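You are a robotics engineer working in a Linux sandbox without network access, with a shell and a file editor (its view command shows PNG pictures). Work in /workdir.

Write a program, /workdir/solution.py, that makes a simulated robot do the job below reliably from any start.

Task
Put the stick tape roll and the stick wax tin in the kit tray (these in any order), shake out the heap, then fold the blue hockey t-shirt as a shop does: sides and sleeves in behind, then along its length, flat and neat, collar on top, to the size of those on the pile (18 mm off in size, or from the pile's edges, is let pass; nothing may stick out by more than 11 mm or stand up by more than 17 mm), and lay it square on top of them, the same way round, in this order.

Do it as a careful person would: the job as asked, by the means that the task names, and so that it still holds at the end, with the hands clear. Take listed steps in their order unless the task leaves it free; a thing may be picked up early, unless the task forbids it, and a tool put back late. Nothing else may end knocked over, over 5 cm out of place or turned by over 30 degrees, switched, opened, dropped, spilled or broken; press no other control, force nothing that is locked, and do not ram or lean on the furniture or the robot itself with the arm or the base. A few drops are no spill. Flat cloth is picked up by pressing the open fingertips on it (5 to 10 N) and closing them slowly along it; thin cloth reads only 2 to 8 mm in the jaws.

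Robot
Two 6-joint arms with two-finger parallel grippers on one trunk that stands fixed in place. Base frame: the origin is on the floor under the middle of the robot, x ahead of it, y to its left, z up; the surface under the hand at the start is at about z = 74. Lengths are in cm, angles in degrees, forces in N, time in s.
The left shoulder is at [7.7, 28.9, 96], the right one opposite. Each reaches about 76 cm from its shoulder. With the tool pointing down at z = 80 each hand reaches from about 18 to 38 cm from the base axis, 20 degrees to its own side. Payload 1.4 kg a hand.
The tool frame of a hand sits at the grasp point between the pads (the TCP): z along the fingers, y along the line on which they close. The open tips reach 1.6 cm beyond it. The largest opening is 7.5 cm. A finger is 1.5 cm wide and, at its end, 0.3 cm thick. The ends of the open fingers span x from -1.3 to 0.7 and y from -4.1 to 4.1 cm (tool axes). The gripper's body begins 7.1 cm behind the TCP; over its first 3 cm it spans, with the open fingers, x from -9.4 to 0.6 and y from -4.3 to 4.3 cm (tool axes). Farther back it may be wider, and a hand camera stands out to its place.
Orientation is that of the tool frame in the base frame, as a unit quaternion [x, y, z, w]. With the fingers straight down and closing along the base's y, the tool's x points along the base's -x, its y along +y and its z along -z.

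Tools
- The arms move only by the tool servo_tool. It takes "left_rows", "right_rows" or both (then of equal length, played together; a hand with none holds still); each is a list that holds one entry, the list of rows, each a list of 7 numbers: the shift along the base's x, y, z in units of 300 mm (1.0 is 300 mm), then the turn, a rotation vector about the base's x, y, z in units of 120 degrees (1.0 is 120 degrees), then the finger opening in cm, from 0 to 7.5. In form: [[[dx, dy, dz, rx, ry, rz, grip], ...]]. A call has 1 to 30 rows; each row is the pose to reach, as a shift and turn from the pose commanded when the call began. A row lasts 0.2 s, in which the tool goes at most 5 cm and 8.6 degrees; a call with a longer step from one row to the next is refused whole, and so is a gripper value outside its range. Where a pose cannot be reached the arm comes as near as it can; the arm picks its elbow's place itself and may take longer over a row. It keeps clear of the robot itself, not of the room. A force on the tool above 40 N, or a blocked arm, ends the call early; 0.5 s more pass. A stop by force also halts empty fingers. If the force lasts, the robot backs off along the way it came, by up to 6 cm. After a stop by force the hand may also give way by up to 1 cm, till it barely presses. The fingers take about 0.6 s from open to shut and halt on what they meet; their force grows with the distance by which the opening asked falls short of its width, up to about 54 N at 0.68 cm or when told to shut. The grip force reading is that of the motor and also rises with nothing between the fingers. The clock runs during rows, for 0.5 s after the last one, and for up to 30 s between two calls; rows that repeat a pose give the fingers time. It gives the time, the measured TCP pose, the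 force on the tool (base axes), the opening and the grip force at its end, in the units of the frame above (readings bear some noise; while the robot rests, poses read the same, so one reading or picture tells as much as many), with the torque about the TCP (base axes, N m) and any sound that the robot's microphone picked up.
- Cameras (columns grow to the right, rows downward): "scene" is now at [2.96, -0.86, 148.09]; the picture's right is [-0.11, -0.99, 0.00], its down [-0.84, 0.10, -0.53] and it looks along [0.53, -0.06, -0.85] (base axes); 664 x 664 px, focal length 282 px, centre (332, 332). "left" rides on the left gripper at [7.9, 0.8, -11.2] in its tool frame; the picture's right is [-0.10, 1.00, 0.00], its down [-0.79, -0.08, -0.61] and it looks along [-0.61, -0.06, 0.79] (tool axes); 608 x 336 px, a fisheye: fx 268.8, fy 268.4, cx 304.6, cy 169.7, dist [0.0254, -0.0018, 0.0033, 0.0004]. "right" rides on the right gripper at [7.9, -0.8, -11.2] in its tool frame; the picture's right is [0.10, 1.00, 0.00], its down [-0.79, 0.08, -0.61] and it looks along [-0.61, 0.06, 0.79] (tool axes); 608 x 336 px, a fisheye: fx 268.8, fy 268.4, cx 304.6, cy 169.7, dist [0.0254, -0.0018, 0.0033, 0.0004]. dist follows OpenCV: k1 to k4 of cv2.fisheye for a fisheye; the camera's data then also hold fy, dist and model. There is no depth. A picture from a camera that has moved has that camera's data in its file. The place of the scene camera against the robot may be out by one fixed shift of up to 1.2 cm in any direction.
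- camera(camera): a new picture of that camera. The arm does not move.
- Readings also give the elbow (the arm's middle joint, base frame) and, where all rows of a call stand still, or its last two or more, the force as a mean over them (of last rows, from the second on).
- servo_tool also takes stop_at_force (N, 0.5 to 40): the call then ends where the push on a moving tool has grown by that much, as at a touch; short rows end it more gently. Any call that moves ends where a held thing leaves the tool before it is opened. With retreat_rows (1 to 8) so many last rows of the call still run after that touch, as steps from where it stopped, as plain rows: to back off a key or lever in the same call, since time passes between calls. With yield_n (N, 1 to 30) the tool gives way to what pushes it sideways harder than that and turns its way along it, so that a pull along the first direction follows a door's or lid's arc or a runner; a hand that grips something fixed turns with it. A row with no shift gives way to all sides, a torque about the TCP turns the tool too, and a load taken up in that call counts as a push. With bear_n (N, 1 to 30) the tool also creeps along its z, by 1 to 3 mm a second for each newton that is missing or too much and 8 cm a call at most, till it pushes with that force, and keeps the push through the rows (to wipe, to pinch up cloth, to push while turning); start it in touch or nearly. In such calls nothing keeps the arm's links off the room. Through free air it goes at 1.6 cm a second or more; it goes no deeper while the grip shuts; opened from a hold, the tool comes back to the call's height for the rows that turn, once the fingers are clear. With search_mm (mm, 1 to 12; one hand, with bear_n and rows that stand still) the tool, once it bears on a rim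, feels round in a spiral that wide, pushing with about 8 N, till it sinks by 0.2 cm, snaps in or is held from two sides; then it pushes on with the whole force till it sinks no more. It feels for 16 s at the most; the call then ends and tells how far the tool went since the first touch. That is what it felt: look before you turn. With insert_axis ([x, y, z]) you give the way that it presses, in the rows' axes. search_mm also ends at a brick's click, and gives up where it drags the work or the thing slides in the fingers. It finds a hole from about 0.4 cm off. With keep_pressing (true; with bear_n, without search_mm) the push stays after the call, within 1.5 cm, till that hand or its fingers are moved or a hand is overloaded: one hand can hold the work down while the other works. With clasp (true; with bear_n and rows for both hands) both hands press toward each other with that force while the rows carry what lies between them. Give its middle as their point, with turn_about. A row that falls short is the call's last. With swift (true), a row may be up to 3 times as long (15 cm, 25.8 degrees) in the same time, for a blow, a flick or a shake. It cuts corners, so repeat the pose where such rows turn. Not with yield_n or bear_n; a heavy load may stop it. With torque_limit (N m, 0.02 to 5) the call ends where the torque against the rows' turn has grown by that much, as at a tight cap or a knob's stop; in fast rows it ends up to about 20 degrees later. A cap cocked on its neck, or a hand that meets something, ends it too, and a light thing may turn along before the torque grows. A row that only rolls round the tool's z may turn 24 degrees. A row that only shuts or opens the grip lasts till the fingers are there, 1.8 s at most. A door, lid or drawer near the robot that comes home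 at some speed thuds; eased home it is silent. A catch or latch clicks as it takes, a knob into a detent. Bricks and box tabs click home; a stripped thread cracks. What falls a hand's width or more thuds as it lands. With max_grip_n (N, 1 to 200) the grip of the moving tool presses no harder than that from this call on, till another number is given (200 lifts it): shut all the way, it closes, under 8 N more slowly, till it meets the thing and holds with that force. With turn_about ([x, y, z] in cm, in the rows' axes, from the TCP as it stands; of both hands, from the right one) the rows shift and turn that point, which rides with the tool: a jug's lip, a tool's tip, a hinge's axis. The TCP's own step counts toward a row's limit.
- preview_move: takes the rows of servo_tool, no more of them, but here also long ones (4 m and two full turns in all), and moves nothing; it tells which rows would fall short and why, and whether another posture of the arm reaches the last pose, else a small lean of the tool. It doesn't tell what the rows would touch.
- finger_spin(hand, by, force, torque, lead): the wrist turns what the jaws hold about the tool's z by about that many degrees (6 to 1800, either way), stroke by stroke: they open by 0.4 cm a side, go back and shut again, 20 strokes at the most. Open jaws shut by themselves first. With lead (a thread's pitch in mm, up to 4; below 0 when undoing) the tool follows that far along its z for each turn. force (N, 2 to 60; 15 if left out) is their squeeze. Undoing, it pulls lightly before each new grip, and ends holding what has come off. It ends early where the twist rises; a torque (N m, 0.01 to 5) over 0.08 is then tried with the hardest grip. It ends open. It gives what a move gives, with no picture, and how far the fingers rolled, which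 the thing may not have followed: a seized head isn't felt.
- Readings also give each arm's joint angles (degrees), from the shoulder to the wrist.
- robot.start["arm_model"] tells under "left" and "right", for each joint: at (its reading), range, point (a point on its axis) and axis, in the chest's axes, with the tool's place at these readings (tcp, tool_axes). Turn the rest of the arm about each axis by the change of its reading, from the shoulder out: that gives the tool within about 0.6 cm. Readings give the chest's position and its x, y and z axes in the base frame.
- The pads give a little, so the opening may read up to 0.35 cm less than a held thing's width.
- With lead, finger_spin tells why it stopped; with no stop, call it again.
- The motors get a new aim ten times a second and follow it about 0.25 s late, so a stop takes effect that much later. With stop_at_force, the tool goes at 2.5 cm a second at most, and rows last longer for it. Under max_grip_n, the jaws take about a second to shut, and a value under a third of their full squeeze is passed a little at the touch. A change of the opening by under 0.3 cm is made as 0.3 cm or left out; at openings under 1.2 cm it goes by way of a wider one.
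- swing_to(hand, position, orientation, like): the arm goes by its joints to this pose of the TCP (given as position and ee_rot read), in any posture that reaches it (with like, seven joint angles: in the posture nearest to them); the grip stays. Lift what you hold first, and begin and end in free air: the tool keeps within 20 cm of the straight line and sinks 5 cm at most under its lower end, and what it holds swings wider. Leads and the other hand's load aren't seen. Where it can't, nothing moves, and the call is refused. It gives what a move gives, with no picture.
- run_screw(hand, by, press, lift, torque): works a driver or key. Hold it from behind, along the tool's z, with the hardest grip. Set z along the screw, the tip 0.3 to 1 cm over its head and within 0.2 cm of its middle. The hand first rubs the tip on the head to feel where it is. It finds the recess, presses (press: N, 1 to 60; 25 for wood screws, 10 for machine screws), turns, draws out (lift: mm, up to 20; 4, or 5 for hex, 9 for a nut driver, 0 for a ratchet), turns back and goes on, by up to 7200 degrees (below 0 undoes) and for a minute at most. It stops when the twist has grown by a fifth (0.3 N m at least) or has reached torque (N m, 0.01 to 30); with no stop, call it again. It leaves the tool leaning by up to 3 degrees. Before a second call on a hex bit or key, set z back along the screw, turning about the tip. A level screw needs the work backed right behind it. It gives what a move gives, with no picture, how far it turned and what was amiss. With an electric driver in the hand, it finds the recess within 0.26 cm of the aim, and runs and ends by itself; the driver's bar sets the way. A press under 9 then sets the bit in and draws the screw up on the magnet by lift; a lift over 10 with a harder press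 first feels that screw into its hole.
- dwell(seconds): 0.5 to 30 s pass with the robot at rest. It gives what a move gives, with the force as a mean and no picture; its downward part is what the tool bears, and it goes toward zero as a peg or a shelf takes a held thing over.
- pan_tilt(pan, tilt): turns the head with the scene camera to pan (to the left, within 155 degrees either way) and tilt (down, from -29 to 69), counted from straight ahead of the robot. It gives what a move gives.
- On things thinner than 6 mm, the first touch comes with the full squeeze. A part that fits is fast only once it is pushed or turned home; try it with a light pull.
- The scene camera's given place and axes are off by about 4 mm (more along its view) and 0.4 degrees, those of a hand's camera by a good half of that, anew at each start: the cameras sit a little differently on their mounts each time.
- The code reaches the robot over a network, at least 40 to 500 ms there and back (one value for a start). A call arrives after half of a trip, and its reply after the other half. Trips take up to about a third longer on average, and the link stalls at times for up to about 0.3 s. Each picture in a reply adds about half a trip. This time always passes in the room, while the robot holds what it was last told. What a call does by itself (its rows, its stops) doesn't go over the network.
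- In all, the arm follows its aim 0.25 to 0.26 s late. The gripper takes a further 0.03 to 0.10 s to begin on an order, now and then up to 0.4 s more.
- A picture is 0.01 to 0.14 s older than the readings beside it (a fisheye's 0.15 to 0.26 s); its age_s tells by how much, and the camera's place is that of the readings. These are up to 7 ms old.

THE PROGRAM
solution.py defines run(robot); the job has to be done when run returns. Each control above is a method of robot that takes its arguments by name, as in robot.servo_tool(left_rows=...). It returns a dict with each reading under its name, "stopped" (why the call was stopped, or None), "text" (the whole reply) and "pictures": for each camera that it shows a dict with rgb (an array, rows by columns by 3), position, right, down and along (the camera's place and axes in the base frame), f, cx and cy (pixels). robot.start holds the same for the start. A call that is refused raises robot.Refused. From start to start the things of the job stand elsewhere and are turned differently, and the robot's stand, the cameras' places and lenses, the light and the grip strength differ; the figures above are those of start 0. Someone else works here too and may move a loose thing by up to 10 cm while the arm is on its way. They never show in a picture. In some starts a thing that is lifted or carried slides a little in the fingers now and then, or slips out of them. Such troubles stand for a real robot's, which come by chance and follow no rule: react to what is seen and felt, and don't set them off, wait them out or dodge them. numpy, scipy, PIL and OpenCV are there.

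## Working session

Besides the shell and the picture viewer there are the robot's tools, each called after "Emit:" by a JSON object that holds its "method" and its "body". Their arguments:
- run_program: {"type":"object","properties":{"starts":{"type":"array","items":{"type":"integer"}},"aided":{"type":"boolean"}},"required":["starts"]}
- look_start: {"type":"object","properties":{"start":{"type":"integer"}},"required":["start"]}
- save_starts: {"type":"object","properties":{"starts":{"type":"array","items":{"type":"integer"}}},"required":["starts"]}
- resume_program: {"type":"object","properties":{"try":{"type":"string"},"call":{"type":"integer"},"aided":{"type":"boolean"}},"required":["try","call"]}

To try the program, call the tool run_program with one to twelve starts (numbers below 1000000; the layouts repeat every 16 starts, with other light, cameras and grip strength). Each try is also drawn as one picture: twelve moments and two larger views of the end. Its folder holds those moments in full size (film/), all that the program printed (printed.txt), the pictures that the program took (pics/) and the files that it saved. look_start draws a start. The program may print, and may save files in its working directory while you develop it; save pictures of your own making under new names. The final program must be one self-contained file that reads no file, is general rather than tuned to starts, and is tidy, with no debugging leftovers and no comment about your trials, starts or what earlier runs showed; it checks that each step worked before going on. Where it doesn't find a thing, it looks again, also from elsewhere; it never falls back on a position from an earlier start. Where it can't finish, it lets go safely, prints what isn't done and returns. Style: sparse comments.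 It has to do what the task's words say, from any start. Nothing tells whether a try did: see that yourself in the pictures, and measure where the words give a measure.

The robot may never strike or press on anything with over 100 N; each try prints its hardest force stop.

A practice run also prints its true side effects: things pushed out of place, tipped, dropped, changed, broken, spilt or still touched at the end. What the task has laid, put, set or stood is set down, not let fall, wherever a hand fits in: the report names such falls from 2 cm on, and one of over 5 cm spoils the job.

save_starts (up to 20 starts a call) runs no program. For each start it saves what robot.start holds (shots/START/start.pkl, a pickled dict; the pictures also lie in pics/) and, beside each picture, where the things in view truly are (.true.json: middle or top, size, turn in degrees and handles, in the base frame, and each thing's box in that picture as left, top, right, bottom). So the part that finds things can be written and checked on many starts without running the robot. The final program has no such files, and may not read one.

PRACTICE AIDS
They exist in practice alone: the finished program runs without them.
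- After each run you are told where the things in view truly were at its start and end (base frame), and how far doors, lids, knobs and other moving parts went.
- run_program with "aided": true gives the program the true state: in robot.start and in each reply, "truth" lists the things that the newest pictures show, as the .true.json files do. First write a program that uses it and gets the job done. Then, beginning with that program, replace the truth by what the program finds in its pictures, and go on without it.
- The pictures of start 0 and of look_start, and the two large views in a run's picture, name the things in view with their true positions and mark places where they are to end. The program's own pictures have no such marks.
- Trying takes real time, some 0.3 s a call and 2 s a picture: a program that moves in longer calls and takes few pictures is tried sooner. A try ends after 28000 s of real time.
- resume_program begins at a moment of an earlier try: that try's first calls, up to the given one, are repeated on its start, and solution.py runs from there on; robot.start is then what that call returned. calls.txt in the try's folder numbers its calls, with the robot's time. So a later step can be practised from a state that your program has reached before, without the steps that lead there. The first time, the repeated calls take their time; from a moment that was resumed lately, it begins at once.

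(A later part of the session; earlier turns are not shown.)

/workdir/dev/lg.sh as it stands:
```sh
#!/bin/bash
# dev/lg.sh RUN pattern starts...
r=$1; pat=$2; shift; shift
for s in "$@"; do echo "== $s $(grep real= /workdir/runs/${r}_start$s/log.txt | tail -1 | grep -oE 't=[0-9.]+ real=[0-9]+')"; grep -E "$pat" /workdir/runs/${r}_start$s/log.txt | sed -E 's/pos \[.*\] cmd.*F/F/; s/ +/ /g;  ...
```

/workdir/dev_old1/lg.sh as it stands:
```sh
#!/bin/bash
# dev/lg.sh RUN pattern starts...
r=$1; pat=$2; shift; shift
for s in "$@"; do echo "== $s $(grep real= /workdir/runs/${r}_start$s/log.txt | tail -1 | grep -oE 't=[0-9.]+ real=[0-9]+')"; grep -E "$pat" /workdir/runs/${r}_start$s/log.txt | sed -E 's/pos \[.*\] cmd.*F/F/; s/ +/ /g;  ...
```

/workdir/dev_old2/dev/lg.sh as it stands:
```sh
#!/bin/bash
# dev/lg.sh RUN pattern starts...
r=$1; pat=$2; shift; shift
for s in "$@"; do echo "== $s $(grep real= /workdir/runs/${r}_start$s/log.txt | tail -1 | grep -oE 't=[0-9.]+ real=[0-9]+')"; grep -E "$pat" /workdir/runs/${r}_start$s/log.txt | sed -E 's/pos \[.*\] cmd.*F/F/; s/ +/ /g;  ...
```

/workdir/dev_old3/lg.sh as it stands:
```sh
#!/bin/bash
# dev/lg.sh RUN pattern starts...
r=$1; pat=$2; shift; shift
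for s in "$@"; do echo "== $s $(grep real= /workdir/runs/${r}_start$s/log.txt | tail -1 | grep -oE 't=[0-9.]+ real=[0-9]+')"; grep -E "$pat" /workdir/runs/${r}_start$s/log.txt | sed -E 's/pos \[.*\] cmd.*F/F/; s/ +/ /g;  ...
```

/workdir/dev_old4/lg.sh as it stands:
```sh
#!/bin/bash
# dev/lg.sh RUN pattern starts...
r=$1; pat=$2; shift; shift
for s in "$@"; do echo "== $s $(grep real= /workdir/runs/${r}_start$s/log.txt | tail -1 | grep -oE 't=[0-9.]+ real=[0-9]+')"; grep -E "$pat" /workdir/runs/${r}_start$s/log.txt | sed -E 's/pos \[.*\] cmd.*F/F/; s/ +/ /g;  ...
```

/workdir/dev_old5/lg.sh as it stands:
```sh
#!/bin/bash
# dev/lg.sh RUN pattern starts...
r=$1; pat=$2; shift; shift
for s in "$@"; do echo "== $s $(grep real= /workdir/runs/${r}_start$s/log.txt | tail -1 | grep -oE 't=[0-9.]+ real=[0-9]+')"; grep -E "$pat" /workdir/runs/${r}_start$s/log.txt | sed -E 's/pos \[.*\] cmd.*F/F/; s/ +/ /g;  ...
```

View /workdir/v/a.png

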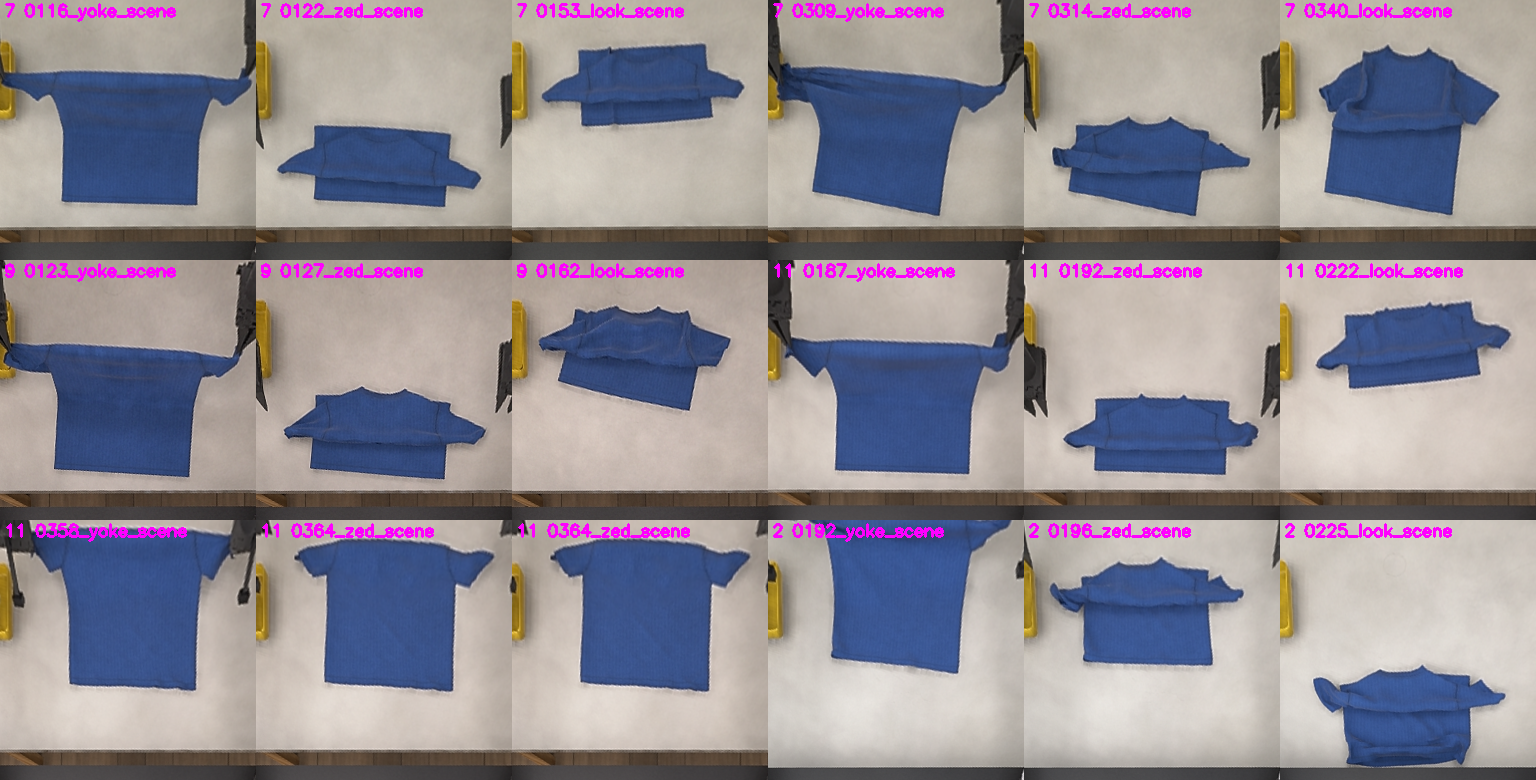

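```bash
cd /workdir; wc -l dev/*.py; cp -r dev dev_old6; W=170 dev/lg.sh 024 'TOW|TRIM|END|PACKET|TROUBLE|DONE|HOME|tray at|Error|File' 1 15
```

```text
    24 dev/all.py
    84 dev/common.py
   118 dev/dbg.py
    32 dev/e1.py
     6 dev/e2.py
    30 dev/e3.py
    46 dev/e4.py
   212 dev/e5.py
   243 dev/e6.py
    23 dev/e7.py
    20 dev/e8.py
    19 dev/e9.py
    15 dev/fin.py
    29 dev/fin2.py
    30 dev/fitcol.py
    31 dev/fitcol2.py
    17 dev/fitcol3.py
    25 dev/fitcol4.py
    37 dev/fitcol5.py
    16 dev/fitcol6.py
   256 dev/fold.py
   245 dev/heap.py
   388 dev/lib.py
    93 dev/main.py
     2 dev/matplotlib_free.py
   138 dev/mock.py
   166 dev/moves.py
     7 dev/o1.py
     3 dev/o2.py
    42 dev/probe.py
    15 dev/probe2.py
    36 dev/probe_old.py
    19 dev/show.py
     3 dev/sub.py
    10 dev/t2.py
    13 dev/t_things.py
     6 dev/t_vis.py
   247 dev/things.py
   153 dev/tow.py
    18 dev/util.py
    10 dev/v1.py
     7 dev/v2.py
   411 dev/vis.py
  3345 total
== 1 t=332.4 real=2986
tray at (array([62. , 11.6]), np.float64(29.5)) [{'name': 'tray', 'top': [61.2, 10.9, 74.4], 'size': [12.4, 17.4], 'yaw': -61.0}]
tray at (array([62.9, 34.6]), np.float64(4.5)) [{'name': 'tray', 'top': [62.5, 33.9, 74.4], 'size': [12.4, 17.4], 'yaw': -86.0}]
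PACKET [48.9 -3.2] 182.02 [23.2 21.5] print 63.44 pile [ 46. -72.4] 26.19 
TOW 32 guess [23.3 23.3] 33.25 seen [23.2 22.4] 33.88 cover 0.86
TOW 15 guess [13. 8.6] 11.35 seen [13. 8.2] 10.6 cover 0.79
TOW 7 guess [6.6 3.3] 1.85 seen [7. 4.2] 3.85 cover 0.8
TOW 0 guess [ 0.5 -0.6] -3.5 seen [0.6 0.6] -4.25 cover 0.91
TRIM [ 0.5 -1.2] seen [0.5 0.2] -2.25 cover 0.91
TRIM [ 0.1 -0.6] seen [ 0. -1.] 2.12 cover 0.91
PACKET AT [ 46.3 -73.5] 29.6 0.89
 File "solution.py", line 2067, in run
 log('DONE', fold_and_stack(A))
 File "solution.py", line 2043, in fold_and_stack
 File "solution.py", line 1951, in mark
_pickle.PicklingError: Can't pickle <class '<run_path>.Frame'>: import of module '<run_path>' failed
== 15 t=326.5 real=2772
TROUBLE an arm did not get there
tray at (array([44.2, 11.1]), np.float64(4.0)) [{'name': 'tray', 'top': [44.7, 10.7, 74.4], 'size': [12.4, 17.4], 'yaw': -87.0}]
tray at (array([61.2, 36.6]), np.float64(7.0)) [{'name': 'tray', 'top': [61.9, 36.2, 74.4], 'size': [12.4, 17.4], 'yaw': -85.0}, {'name': 'kit tray', 'centre': [61.9, 36.
PACKET [44. 0.7] 175.3 [23.1 21.9] print 58.69 pile [ 36.7 -80.7] 10.28 
TOW 32 guess [21.9 25.2] 44.69 seen [21.2 28.9] 53.31 cover 0.81
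TOW 15 guess [12.4 8.6] 16.51 seen [12.4 6.7] 14.64 cover 0.71
TOW 7 guess [6.5 3.4] -1.61 seen [5.8 3.3] -3.61 cover 0.65
TOW 0 guess [ 0.5 -0.6] -3.5 seen [3.5 0.3] -2.25 cover 0.8
TRIM [-2.4 -1.8] seen [ 1.4 -1.6] -8.5 cover 0.83
TRIM [ 0. -0.7] seen [ 1.4 -1.8] -5.56 cover 0.82
PACKET AT [ 38.3 -82.4] 6.63 0.9
 File "solution.py", line 2067, in run
 log('DONE', fold_and_stack(A))
 File "solution.py", line 2043, in fold_and_stack
 File "solution.py", line 1951, in mark
_pickle.PicklingError: Can't pickle <class '<run_path>.Frame'>: import of module '<run_path>' failed
```

```bash
cd /workdir; cat dev/lib.py dev/moves.py
```

```text
"""Stows the tape roll and the wax tin, opens out and folds the t-shirt, and lays it on the pile."""
import math
import numpy as np
import cv2
from scipy.optimize import least_squares
from scipy.spatial.transform import Rotation as Rot

SIDE = {'left': 1, 'right': -1}
OTHER = {'left': 'right', 'right': 'left'}
TABLE = 74.0
TIP = 1.6
UP = np.array([0.0, 0.0, 1.0])


class Trouble(Exception):
    """A step did not go as planned; the caller looks again."""


# ---------------------------------------------------------------- geometry

def norm(v):
    return np.linalg.norm(v, axis=-1)


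def unit(v):
    v = np.asarray(v, float)
    return v / max(norm(v), 1e-9)


def rot(axis, deg):
    return Rot.from_rotvec(unit(axis) * math.radians(deg)).as_matrix()


def heading(v):
    return math.degrees(math.atan2(v[1], v[0]))


def dirv(deg):
    return np.stack([np.cos(np.radians(deg)), np.sin(np.radians(deg))], -1)


def wrap(a, period=360.0):
    return (a + period / 2) % period - period / 2


def beyond(value, limit):
    return np.maximum(value - limit, 0)


def xyz(p, z):
    p = np.asarray(p, float)
    return np.concatenate([p[..., :2], np.broadcast_to(np.asarray(z, float), p.shape[:-1])[..., None]], -1)


def through(points, step=4.0, n=None):
    """Evenly spaced points along a polyline, without its first."""
    points = np.array(points, float)
    s = np.r_[0, np.cumsum(norm(np.diff(points, axis=0)))]
    n = n or max(1, math.ceil(s[-1] / step))
    return np.stack([np.interp(np.arange(1, n + 1) / n * s[-1], s, c) for c in points.T], 1)


def climb(score, start, spread, levels=5):
    q, step = np.array(start, float), np.array(spread, float)
    best = score(q)
    for _ in range(levels):
        for _ in range(12):
            before = best
            for move in np.concatenate([np.diag(step), -np.diag(step)]):
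                value = score(q + move)
                if value > best:
                    q, best = q + move, value
            if best == before:
                break
        step /= 2
    return q, best


class Frame:
    """Axes on the table: a runs along the heading yaw, b to the left of it."""

    def __init__(self, origin, yaw):
        self.o, self.yaw, self.u, self.v = np.array(origin, float)[:2], yaw, dirv(yaw), dirv(yaw + 90)

    def __call__(self, a, b, height=None):
        p = self.o + np.multiply.outer(a, self.u) + np.multiply.outer(b, self.v)
        return p if height is None else xyz(p, TABLE + height)

    def local(self, p):
        d = np.asarray(p)[..., :2] - self.o
        return np.stack([d @ self.u, d @ self.v], -1)


# ---------------------------------------------------------------- the arms' build

LIMITS = np.array([[-110, 110], [-88, 118], [2, 162], [-88, 88], [2, 178], [-118, 118]], float)
CAMERA = np.array([7.9, 0.0, -11.2])
GIRTH = np.array([6.0, 5.8, 4.6, 4.3, 4.5, 7.3, 4.0, 2.5, 2.0, 2.0, 9.2])


def base_of(hand):
    return np.array([6.0, 30.0 * SIDE[hand]])


def radial(hand, p):
    return heading(np.asarray(p)[:2] - base_of(hand))


def stretch_to(hand, p):
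    return norm(np.asarray(p)[..., :2] - base_of(hand))


def tool(yaw, pitch=0.0):
    """Fingers down, facing yaw and closing across it; pitch leans the tips forward."""
    return rot(UP, yaw) @ rot([0, 1, 0], -pitch) @ np.diag([-1.0, 1.0, -1.0])


def yaw_of(R):
    """The heading that the tool would face if it were stood upright."""
    upright = rot(np.cross(R[:, 2], -UP), math.degrees(math.acos(np.clip(-R[2, 2], -1, 1)))) @ R
    return heading(-upright[:2, 0])


def ik(hand, p, R):
    """Joint angles, and by how much the arm could stretch farther."""
    wrist = np.asarray(p, float) - 4.4 * R[:, 0] - 16.7 * R[:, 2]
    turn = radial(hand, wrist)
    u, n = xyz(dirv(turn), 0), xyz(dirv(turn + 90), 0)
    side = float(np.clip(R[:, 2] @ n, -1, 1))
    d = unit(R[:, 2] - side * n)
    pitch = (math.degrees(math.atan2(d @ u, d[2])) + 60) % 360 - 60
    fore = wrist - 7.35 * d - xyz(base_of(hand), 96)
    r, h = fore @ u - 2.0, fore[2]
    bend = math.acos(np.clip((r * r + h * h - 26.4 ** 2 - 25.22 ** 2) / (2 * 26.4 * 25.22), -1, 1))
    shoulder = math.degrees(math.atan2(r, h) - math.atan2(25.22 * math.sin(bend), 26.4 + 25.22 * math.cos(bend)))
    elbow = math.degrees(bend) + 13.76
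    x0 = np.cross(n, d)
    roll = math.degrees(math.atan2(np.cross(x0, R[:, 0]) @ R[:, 2], x0 @ R[:, 0]))
    q = np.array([turn, shoulder, elbow, pitch - shoulder - elbow, 90 + math.degrees(math.asin(side)), roll])
    return q, 51.62 - math.hypot(r, h)


def chain(hand, q):
    """Shoulder, elbow, the two wrist joints, the TCP and the tool's axes."""
    u, n = xyz(dirv(q[0]), 0), xyz(dirv(q[0] + 90), 0)
    upper, fore, d = (math.sin(a) * u + math.cos(a) * UP for a in np.radians([q[1], q[1] + q[2] - 13.76, q[1:4].sum()]))
    joints = np.cumsum([xyz(base_of(hand), 96) + 2 * u, 26.4 * upper, 25.22 * fore, 7.35 * d], 0)
    z = math.sin(math.radians(q[4])) * d - math.cos(math.radians(q[4])) * n
    x = rot(z, q[5]) @ np.cross(n, d)
    return joints, joints[3] + 16.7 * z + 4.4 * x, np.stack([x, np.cross(z, x), z], 1)


def skeleton(hand, p, R):
    """Centres of the balls, of radius GIRTH, that stand for the arm."""
    q = ik(hand, p, R)[0]
    shoulder, elbow, wrist, roll = chain(hand, q)[0]
    bracket = wrist - 24.5 * rot(xyz(dirv(q[0] + 90), 0), q[1] + q[2]) @ UP
    gripper = p + np.array([[-4.4, 0, -10], [-2.2, 0, -4.5], [0, 0, 0], CAMERA]) @ R.T
    return np.array([shoulder, elbow, (bracket + wrist) / 2, (bracket + 3 * wrist) / 4, wrist, roll, *gripper, bracket])


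def gap_between(left, right):
    a, b = skeleton('left', *left[:2]), skeleton('right', *right[:2])
    return float((norm(a[:, None] - b) - GIRTH[:, None] - GIRTH).min())


def margin(hand, p, R):
    """Room left to the joints' ends and to the trunk, in degrees (a centimetre counts as four)."""
    q, slack = ik(hand, p, R)
    wrist, camera = np.abs(p + np.array([[-4.4, 0, -16.7], CAMERA]) @ R.T)
    trunk = min(norm(np.maximum(point - box, 0)) - radius for point, box, radius in
                ((wrist, (16.5, 41, 99), 7.5), (camera, (9, 36, 100), 2.5), (camera, (16.5, 14, 86), 3.5)))
    return min(4 * slack, 4 * trunk, float(np.minimum(q - LIMITS[:, 0], LIMITS[:, 1] - q).min()))


def tip_pose(hand, tip, R, need=4.0):
    """The tool with its fingertips at tip, leaned for reach or off the trunk by as little as it takes."""
    axis, best = xyz(dirv(radial(hand, tip) - 90), 0), (-1e9, None)
    for off_trunk in range(0, 41, 5) if tip[0] < 34 else (0,):
        for lean in range(0, 96, 2) if stretch_to(hand, tip) > 33 else sorted(range(-40, 70, 2), key=abs):
            R2 = rot([0, 1, 0], off_trunk) @ rot(axis, lean) @ R
            pose = (tip - TIP * R2[:, 2], R2)
            room = margin(hand, *pose)
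            if room >= need:
                return pose
            best = max(best, (room, pose), key=lambda b: b[0])
    return best[1]


def facing_within(hand, p, yaw):
    return tool(radial(hand, p) + np.clip(wrap(yaw - radial(hand, p)), -105, 105))


def leaned(hand, p, R, need=3.0):
    return tip_pose(hand, p + TIP * R[:, 2], R, need)[1]


def turn_between(Ra, Rb):
    return Rot.from_matrix(Rb @ Ra.T).as_rotvec()


def blend(a, b, t):
    return (a[0] + (b[0] - a[0]) * t, Rot.from_rotvec(turn_between(a[1], b[1]) * t).as_matrix() @ a[1],
            a[2] + (b[2] - a[2]) * t)


def steps_needed(a, b, step=4.8, turn=8.3):
    return max(1, math.ceil(norm(b[0] - a[0]) / step), math.ceil(np.degrees(norm(turn_between(a[1], b[1]))) / turn))


def giving_way(hand, p, R, angle):
    """The pose leaned about the fingertips, with the wrist toward the hand's own side."""
    return tip_pose(hand, p + TIP * R[:, 2], rot([1, 0, 0], -SIDE[hand] * angle) @ R, 1.0) if angle > 0 else (p, R)


def kept_apart(rows):
    """Leans both tools wherever the arms would meet."""
    def leaning(i, angle):
        return {h: (*giving_way(h, *rows[h][i][:2], angle), rows[h][i][2]) for h in SIDE}

    n = len(rows['left'])
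    need = np.array([next((a for a in range(0, 36, 4) if gap_between(**leaning(i, a)) > 2.2), 36) for i in range(n)])
    need = (need - 5 * np.abs(np.arange(n)[:, None] - np.arange(n))).max(1)
    fixed = [leaning(i, need[i]) for i in range(n)]
    return {h: [f[h] for f in fixed] for h in SIDE}


# ---------------------------------------------------------------- moving

class Arms:
    """Keeps the commanded poses. A row is (TCP, tool axes, opening) in the base frame."""

    def __init__(self, robot):
        self.robot, self.last = robot, robot.start
        self.cmd = {h: self.pose(h) for h in SIDE}
        self.grip = {h: min(7.5, round(self.width(h), 1)) for h in SIDE}
        self.unsure = {h: True for h in SIDE}
        self.offset = {h: np.zeros(2) for h in SIDE}
        self.floor = {h: 0.3 for h in SIDE}
        self.white = {}
        self.edge, self.end = BOX[0], BOX[3]
        self.tray = self.tray_home = self.pile = self.packet = None

    def pose(self, hand):
        return np.array(self.last[hand + '_position'], float), Rot.from_quat(self.last[hand + '_ee_rot']).as_matrix()

    def pos(self, hand):
        return self.pose(hand)[0]

    def width(self, hand):
        return self.last[hand + '_width']

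    def now(self, hand):
        return (*self.cmd[hand], self.grip[hand])

    def tip(self, hand):
        return self.cmd[hand][0] + TIP * self.cmd[hand][1][:, 2]

    def felt_tip(self, hand):
        p, R = self.pose(hand)
        return p + TIP * R[:, 2]

    def play(self, rows, **options):
        """Plays rows (hand -> list) and tells whether they ran to their end."""
        n = max(len(r) for r in rows.values())
        rows = {h: [self.now(h)] + r + r[-1:] * (n - len(r)) for h, r in rows.items()}
        k = 3 if options.get('swift') else 1
        fine = {h: [] for h in rows}
        for i in range(n):
            m = max(steps_needed(r[i], r[i + 1], 4.8 * k, 8.3 * k) for r in rows.values())
            for h, r in rows.items():
                fine[h] += [blend(r[i], r[i + 1], (j + 1) / m) for j in range(m)]
        total = len(fine[h])
        for i in range(0, total, 30):
            args = {h + '_rows': [[[*((p - self.cmd[h][0]) / 30).tolist(),
                                    *(np.degrees(turn_between(self.cmd[h][1], R)) / 120).tolist(),
                                    float(np.clip(g, 0, 7.5))] for p, R, g in r[i:i + 30]]] for h, r in fine.items()}
            self.last = self.robot.servo_tool(**args, **options)
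            cut = bool(self.last['stopped']) or any('out of reach' in key for key in self.last)
            if cut: log('   !', self.last['stopped'], [(k, self.last[k]) for k in self.last if 'out of reach' in k])  # DEV
            for h, r in fine.items():
                p, R, self.grip[h] = r[i:i + 30][-1]
                self.cmd[h] = (np.array(p, float), R)
                if cut:
                    self.cmd[h], self.unsure[h] = self.pose(h), True
                elif 'bear_n' in options:
                    self.cmd[h], self.unsure[h] = (self.pos(h), R), True
                elif self.unsure[h] and i + 30 >= total and p[2] > TABLE + 6:
                    self.cmd[h], self.unsure[h] = self.pose(h), False
            if cut:
                return False
        return True

    def line(self, hand, p=None, R=None, grip=None, n=1, step=4.5, start=None):
        a = start or self.now(hand)
        b = (a[0] if p is None else np.asarray(p, float), a[1] if R is None else R, a[2] if grip is None else grip)
        n = max(n, steps_needed(a, b, step))
        return [(*blend(a, b, (i + 1) / n)[:2], b[2]) for i in range(n)]

    def move(self, hand, p=None, R=None, grip=None, n=1, **options):
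        return self.play({hand: self.line(hand, p, R, grip, n)}, **options)

    def swing(self, hand, start, p, R, grip):
        """Rows that go round the arm's base, by way of its joint angles."""
        qa, qb = ik(hand, *start[:2])[0], ik(hand, p, R)[0]
        ea, eb = start[0] - chain(hand, qa)[1], p - chain(hand, qb)[1]
        way = []
        for t in np.arange(1, 60) / 60:
            _, at, axes = chain(hand, qa + (qb - qa) * t)
            at = at + ea * (1 - t) + eb * t
            way.append((xyz(at, max(at[2], min(start[0][2], p[2]))), axes, grip))
        way.append((p, R, grip))
        rows = [start]
        for a, b in zip(way, way[1:]):
            if steps_needed(rows[-1], b) > 1:
                rows.append(a)
        return [(at, leaned(hand, at, axes, 1.0), grip) for at, axes, _ in rows[1:]] + way[-1:]

    def route(self, hand, p, R, grip=None, clear=TABLE + 11):
        """Up, across at a safe height, and down to the pose."""
        rows = [self.now(hand)]
        p0, R0, grip0 = rows[0]
        if p0[2] < clear - 1:
            rows += self.line(hand, xyz(p0, clear), leaned(hand, xyz(p0, clear), R0))
        over = xyz(p, max(p[2], clear))
        rows += self.swing(hand, rows[-1], over, leaned(hand, over, R) if p[2] < clear else R, grip0 if grip is None else grip)
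        if p[2] < clear:
            rows += self.line(hand, p, R, start=rows[-1], step=3.5)
        return rows[1:]

    def together(self, ways):
        """Plays the hands' rows, holding one back for as long as it takes to keep the arms apart."""
        def delayed(rows):
            late = {h: [self.now(h)] * max(rows * SIDE[h], 0) + ways[h] for h in SIDE}
            n = max(map(len, late.values()))
            return {h: way + way[-1:] * (n - len(way)) for h, way in late.items()}

        def worth(rows):
            return min(3.0, *map(gap_between, *delayed(rows).values())) - 0.01 * abs(rows)

        return self.play(delayed(max(range(-20, 21, 4), key=worth)) if len(ways) == 2 else ways)

    def travel(self, goals, clear=TABLE + 11):
        if not self.together({h: self.route(h, *goal, clear=clear) for h, goal in goals.items()}):
            raise Trouble('an arm did not get there')

    def aside(self, hand, angle=50):
        return xyz(base_of(hand) + 29 * dirv(angle * SIDE[hand]), 94), tool(angle * SIDE[hand])

    def park(self, *hands, angle=50):
        away = [h for h in hands or SIDE if norm(self.cmd[h][0] - self.aside(h, angle)[0]) > 3]
        if away:
            self.together({h: self.route(h, *self.aside(h, angle)) for h in away})

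    def trace(self, hand, tips, R=None):
        """Rows that take the fingertips through tips while the tool turns evenly to R."""
        R0 = self.cmd[hand][1]
        R = tool(yaw_of(R0)) if R is None else R
        here, there = radial(hand, self.cmd[hand][0]), radial(hand, tips[-1])
        yaws = [here + wrap(yaw_of(R0) - here), there + wrap(yaw_of(R) - there)]
        leans = [turn_between(tool(yaw), axes) for yaw, axes in zip(yaws, (R0, R))]
        rows = []
        for t, tip in zip(np.arange(1, len(tips) + 1) / len(tips), tips):
            lean = Rot.from_rotvec(leans[0] * (1 - t) + leans[1] * t).as_matrix()
            rows.append((*tip_pose(hand, np.asarray(tip, float), lean @ tool(yaws[0] * (1 - t) + yaws[1] * t)), self.grip[hand]))
        return rows

    def glide(self, paths, step=3.5, **options):
        """paths: hand -> (way points of the fingertips, tool axes at the end or None for upright)."""
        ways = {h: [self.tip(h), *points] for h, (points, _) in paths.items()}
        n = max(len(through(way, step)) for way in ways.values())
        rows = {h: self.trace(h, through(ways[h], n=n), R) for h, (_, R) in paths.items()}
        return self.play(kept_apart(rows) if len(rows) == 2 else rows, **options)

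    def picture(self, camera):
        reply = self.robot.camera(camera=camera)
        self.truth, self.pic = reply.get('truth'), (camera, reply['pictures'][camera])  # DEV
        return reply['pictures'][camera]

    def scene(self):
        view = View(self.picture('scene'), arms={h: self.pose(h) for h in SIDE}, white=self.white.get('scene'))
        self.white['scene'] = view.white
        return view

    def close_up(self, hand):
        view = View(self.picture(hand), fingers=(*self.pose(hand), self.width(hand)), white=self.white.get(hand))
        self.white[hand] = view.white
        return view


# ---------------------------------------------------------------- handling cloth

HOVER = 2.8
PITCHES = (0, 6, -6, 12, -12, 18, -18, 24, 29, 33, 37, 40, 43)


def can_stand(A, hand, p, R, spare=0.0):
    """Whether the fingertips can come down at p, and spare cm farther out."""
    at = xyz(p + A.offset[hand], TABLE) - TIP * R[:, 2]
    camera = at + R @ CAMERA
    if A.tray and camera[2] < TABLE + 7 and distance_to_box(A.tray, TRAY, camera) < 3.5:
        return False
    return all(margin(hand, at + d, R) >= 2.5 for d in (xyz(spare * dirv(radial(hand, at)), 0), HOVER * UP - [1.4, 0, 0]))


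def stance(A, hand, points, yaw, slack=40):
    """Cost and tool axes for the fingertips to stand level at the points, closing across the line of yaw or nearly."""
    points, found = np.reshape(points, (-1, 2)), [(math.inf, None)]
    for off in range(-slack, slack + 1, 10):
        for facing in (yaw + off, yaw + off + 180):
            turned = abs(wrap(facing - radial(hand, points.mean(0))))
            for pitch, spare in ((pitch, spare) for spare in (2.0, 0.7) for pitch in PITCHES if turned < 112):
                R = tool(facing, pitch)
                if all(can_stand(A, hand, p, R, spare) for p in points):
                    gap = min(gap_between(**{**A.cmd, hand: (xyz(p + A.offset[hand], TABLE) - TIP * R[:, 2], R)}) for p in points)
                    cost = abs(off) * min(1, 45 / slack) ** 2 + 0.8 * abs(pitch) + 0.1 * turned - 15 * spare + 20 * max(3 - gap, 0)
                    found.append((cost, R))
                    break
    return min(found, key=lambda f: f[0])


def pitch_of(R):
    return math.degrees(math.asin(R[:2, 2] @ dirv(yaw_of(R))))


def sight(A, hand, p, mask, height, trust):
    """Learns how far from the scene camera's places the hand finds the cloth, trusting the distance in part."""
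    shift, misfit = shift_of_outline(A.close_up(hand), mask, p, A.offset[hand], height + A.floor[hand])
    facing = dirv(yaw_of(A.cmd[hand][1]))
    log('  outline', hand, 'at', p, 'was', A.offset[hand], 'now', shift, 'misfit', misfit, 'pitch', pitch_of(A.cmd[hand][1]), 'yaw', heading(facing))  # DEV
    found = misfit < 0.9 and norm(shift) < 6
    if found:
        A.offset[hand] = shift + facing * (facing @ (A.offset[hand] - shift)) * (1 - trust)
    return found


def touch(A, hand, p, R, opening, mask=None, thick=0.3, force=6, tilt=0):
    """Sets the open fingertips on the cloth at p, the hand's camera correcting the place. Returns where they are."""
    if R is None:
        raise Trouble('the cloth is out of reach')
    base = PILE_TOP if A.pile and distance_to_box(A.pile, PILE, p) < 1 else 0.0
    over = xyz(p + A.offset[hand], TABLE + base + thick + HOVER) - TIP * R[:, 2]
    if norm(over - A.cmd[hand][0]) < 6:
        A.move(hand, over, R, opening, n=2)
    else:
        A.travel({hand: (over, R, opening)}, clear=TABLE + 10 + base + 2 * thick)
    if mask is not None and not sight(A, hand, p, mask, base + thick, np.interp(pitch_of(R), (10, 40), (1, 0.35))) and thick < 0.5:
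        raise Trouble('the t-shirt is not where it was')
    steeper = (tool(yaw_of(R), pitch) for pitch in np.arange(pitch_of(R), 47, 2))
    R = rot(xyz(dirv(yaw_of(R)), 0), tilt) @ next((R2 for R2 in steeper if can_stand(A, hand, p, R2, 1.2)), R)
    aim = xyz(p + A.offset[hand] - 1.8 * R[:2, 2], TABLE + base + A.floor[hand] + 0.6)
    low = A.tip(hand) + aim - A.felt_tip(hand) - TIP * R[:, 2]
    before = A.last[hand + '_ft_force'][2]
    for again in (False, True):
        rows = A.line(hand, A.cmd[hand][0] + (2.0 + thick) * UP) if again else []
        A.play({hand: rows + [(low + lift * UP, R, opening) for lift in (1.2 + thick, 0.6, 0)]})
        for _ in range(3):
            A.play({hand: [A.now(hand)] * 4}, bear_n=force)
            if A.last[hand + '_ft_force'][2] - before > 0.4 * force:
                break
        A.floor[hand] = float(np.clip(A.felt_tip(hand)[2] - TABLE - base - 0.2, -0.3, 1.2))
        if mask is None or thick > 1.3 or not sight(A, hand, p, mask, base + thick, 0.8):
            return p
        miss = p + A.offset[hand] - A.felt_tip(hand)[:2]
        state(A, hand, 'touch'); log('    miss', miss, 'along, across', Frame((0, 0), yaw_of(R)).local(miss))  # DEV
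        if again or norm(miss) < 0.9:
            return p - miss
        low = low + xyz(miss, 0)


def holds(A, hand):
    return A.grip[hand] == 0 and 0.03 < A.width(hand) < 2.5


def pinch(A, hand, p, yaw, inward, mask, opening=2.8, thick=0.3, least=0.15, **leeway):
    """Pinches the cloth at p; after a miss, farther in, wider and tilted. Returns the point that the inner finger took."""
    usual = A.offset[hand]
    for force, tilt, enough in ((6, 0, least), (8, 5, least), (8, -5, least / 2), (10, 0, 0)):
        R = stance(A, hand, p, yaw, **leeway)[1]
        taken = touch(A, hand, p, R, opening, mask, thick, force, tilt)
        at, R = A.cmd[hand]
        openings = [*np.arange(opening - 0.6, 1.25, -0.6), 0, 0]
        A.play({hand: [(at + 0.02 * (-1) ** i * UP, R, g) for i, g in enumerate(openings)]}, bear_n=force)
        state(A, hand, 'shut')  # DEV
        at = A.cmd[hand][0]
        for lift in (0.0, 0.5, 1.0):
            if A.width(hand) > 0.03 and (A.last[hand + '_grasp_force'] < 30 or A.width(hand) > 1.5):
                A.move(hand, at + lift * UP, grip=0, n=3)
                state(A, hand, 'wait')  # DEV
        state(A, hand, 'closed' if holds(A, hand) and A.width(hand) >= enough else f'MISS{tilt}')  # DEV
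        if holds(A, hand) and A.width(hand) >= enough:
            A.offset[hand] = (A.offset[hand] + usual) / 2
            return taken + R[:2, 1] * np.sign(R[:2, 1] @ inward) * opening / 2
        A.move(hand, grip=opening)
        p, opening = p + inward, min(opening + 0.4, 7.5)
    raise Trouble('the cloth does not come up in the fingers')


def make_way(A, hand, shift=(0, 0)):
    """Raises what the hand holds a little and leans the wrist out of the other arm's way."""
    p, R = A.cmd[hand]
    A.move(hand, *giving_way(hand, p + xyz(shift, 2.0), tool(yaw_of(R)), 28), n=3)


def check_hold(A, hands):
    if not all(holds(A, h) for h in hands):
        raise Trouble('the cloth has slipped from the fingers')


def carry(A, paths, step=3.5, **options):
    for _ in range(3):
        whole = A.glide(paths, step, **options)
        check_hold(A, paths)
        if whole or max(norm(A.felt_tip(h) - points[-1]) for h, (points, _) in paths.items()) < 3.5:
            return
        if 'force' in str(A.last['stopped']):
            break
        paths = {h: ([p for p in points if norm(p - points[-1]) <= norm(A.tip(h) - points[-1])], R) for h, (points, R) in paths.items()}
    raise Trouble('the move with the cloth was cut short')


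def nudge(A, shifts, step=1.5):
    carry(A, {h: ([A.tip(h) + shift], A.cmd[h][1]) for h, shift in shifts.items()}, step)


def to_height(A, hand, height):
    return UP * (TABLE + A.floor[hand] + height - A.felt_tip(hand)[2])


def let_go(A, onward, opening=2.5):
    """Opens, strokes on along the given shifts to uncurl the cloth's end, and lifts."""
    rows = {}
    for h, shift in onward.items():
        tip, R = A.tip(h), A.cmd[h][1]
        way = [tip + xyz(shift, 0) * k + UP * z for k, z in ((0.5, 0.1), (1, 0.4), (1.2, 3), (1.2, 7))]
        rows[h] = [(*A.cmd[h], opening)] + [(*tip_pose(h, p, R, 1.0), opening) for p in way]
    A.play(kept_apart(rows) if len(rows) == 2 else rows)


def set_down(A, hands, height=3.0):
    if hands:
        A.glide({h: ([A.tip(h) + UP * min(to_height(A, h, height)[2], -0.1)], A.cmd[h][1]) for h in hands})
        let_go(A, {h: (0, 0) for h in hands}, 4.0)


def slide(A, start, end):
    """Presses on the folded cloth at start and draws it over the table."""
    options = {h: stance(A, h, [start, *through([start, end], n=3)], heading(end - start), 30) for h in SIDE}
    hand = min(options, key=lambda h: options[h][0])
    touch(A, hand, start, options[hand][1], 7.0, force=4)
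    at, R = A.cmd[hand]
    A.play({hand: [(at + xyz(p - start, 0), R, 7.0) for p in through([start, end + 1.5 * unit(end - start)], 1.8)]}, bear_n=4)
    state(A, hand, 'slid'); log('    wanted', end + A.offset[hand])  # DEV
    A.play({hand: [(*tip_pose(hand, A.tip(hand) + z * UP, A.cmd[hand][1], 1.0), 7.0) for z in (2, 6)]})
```

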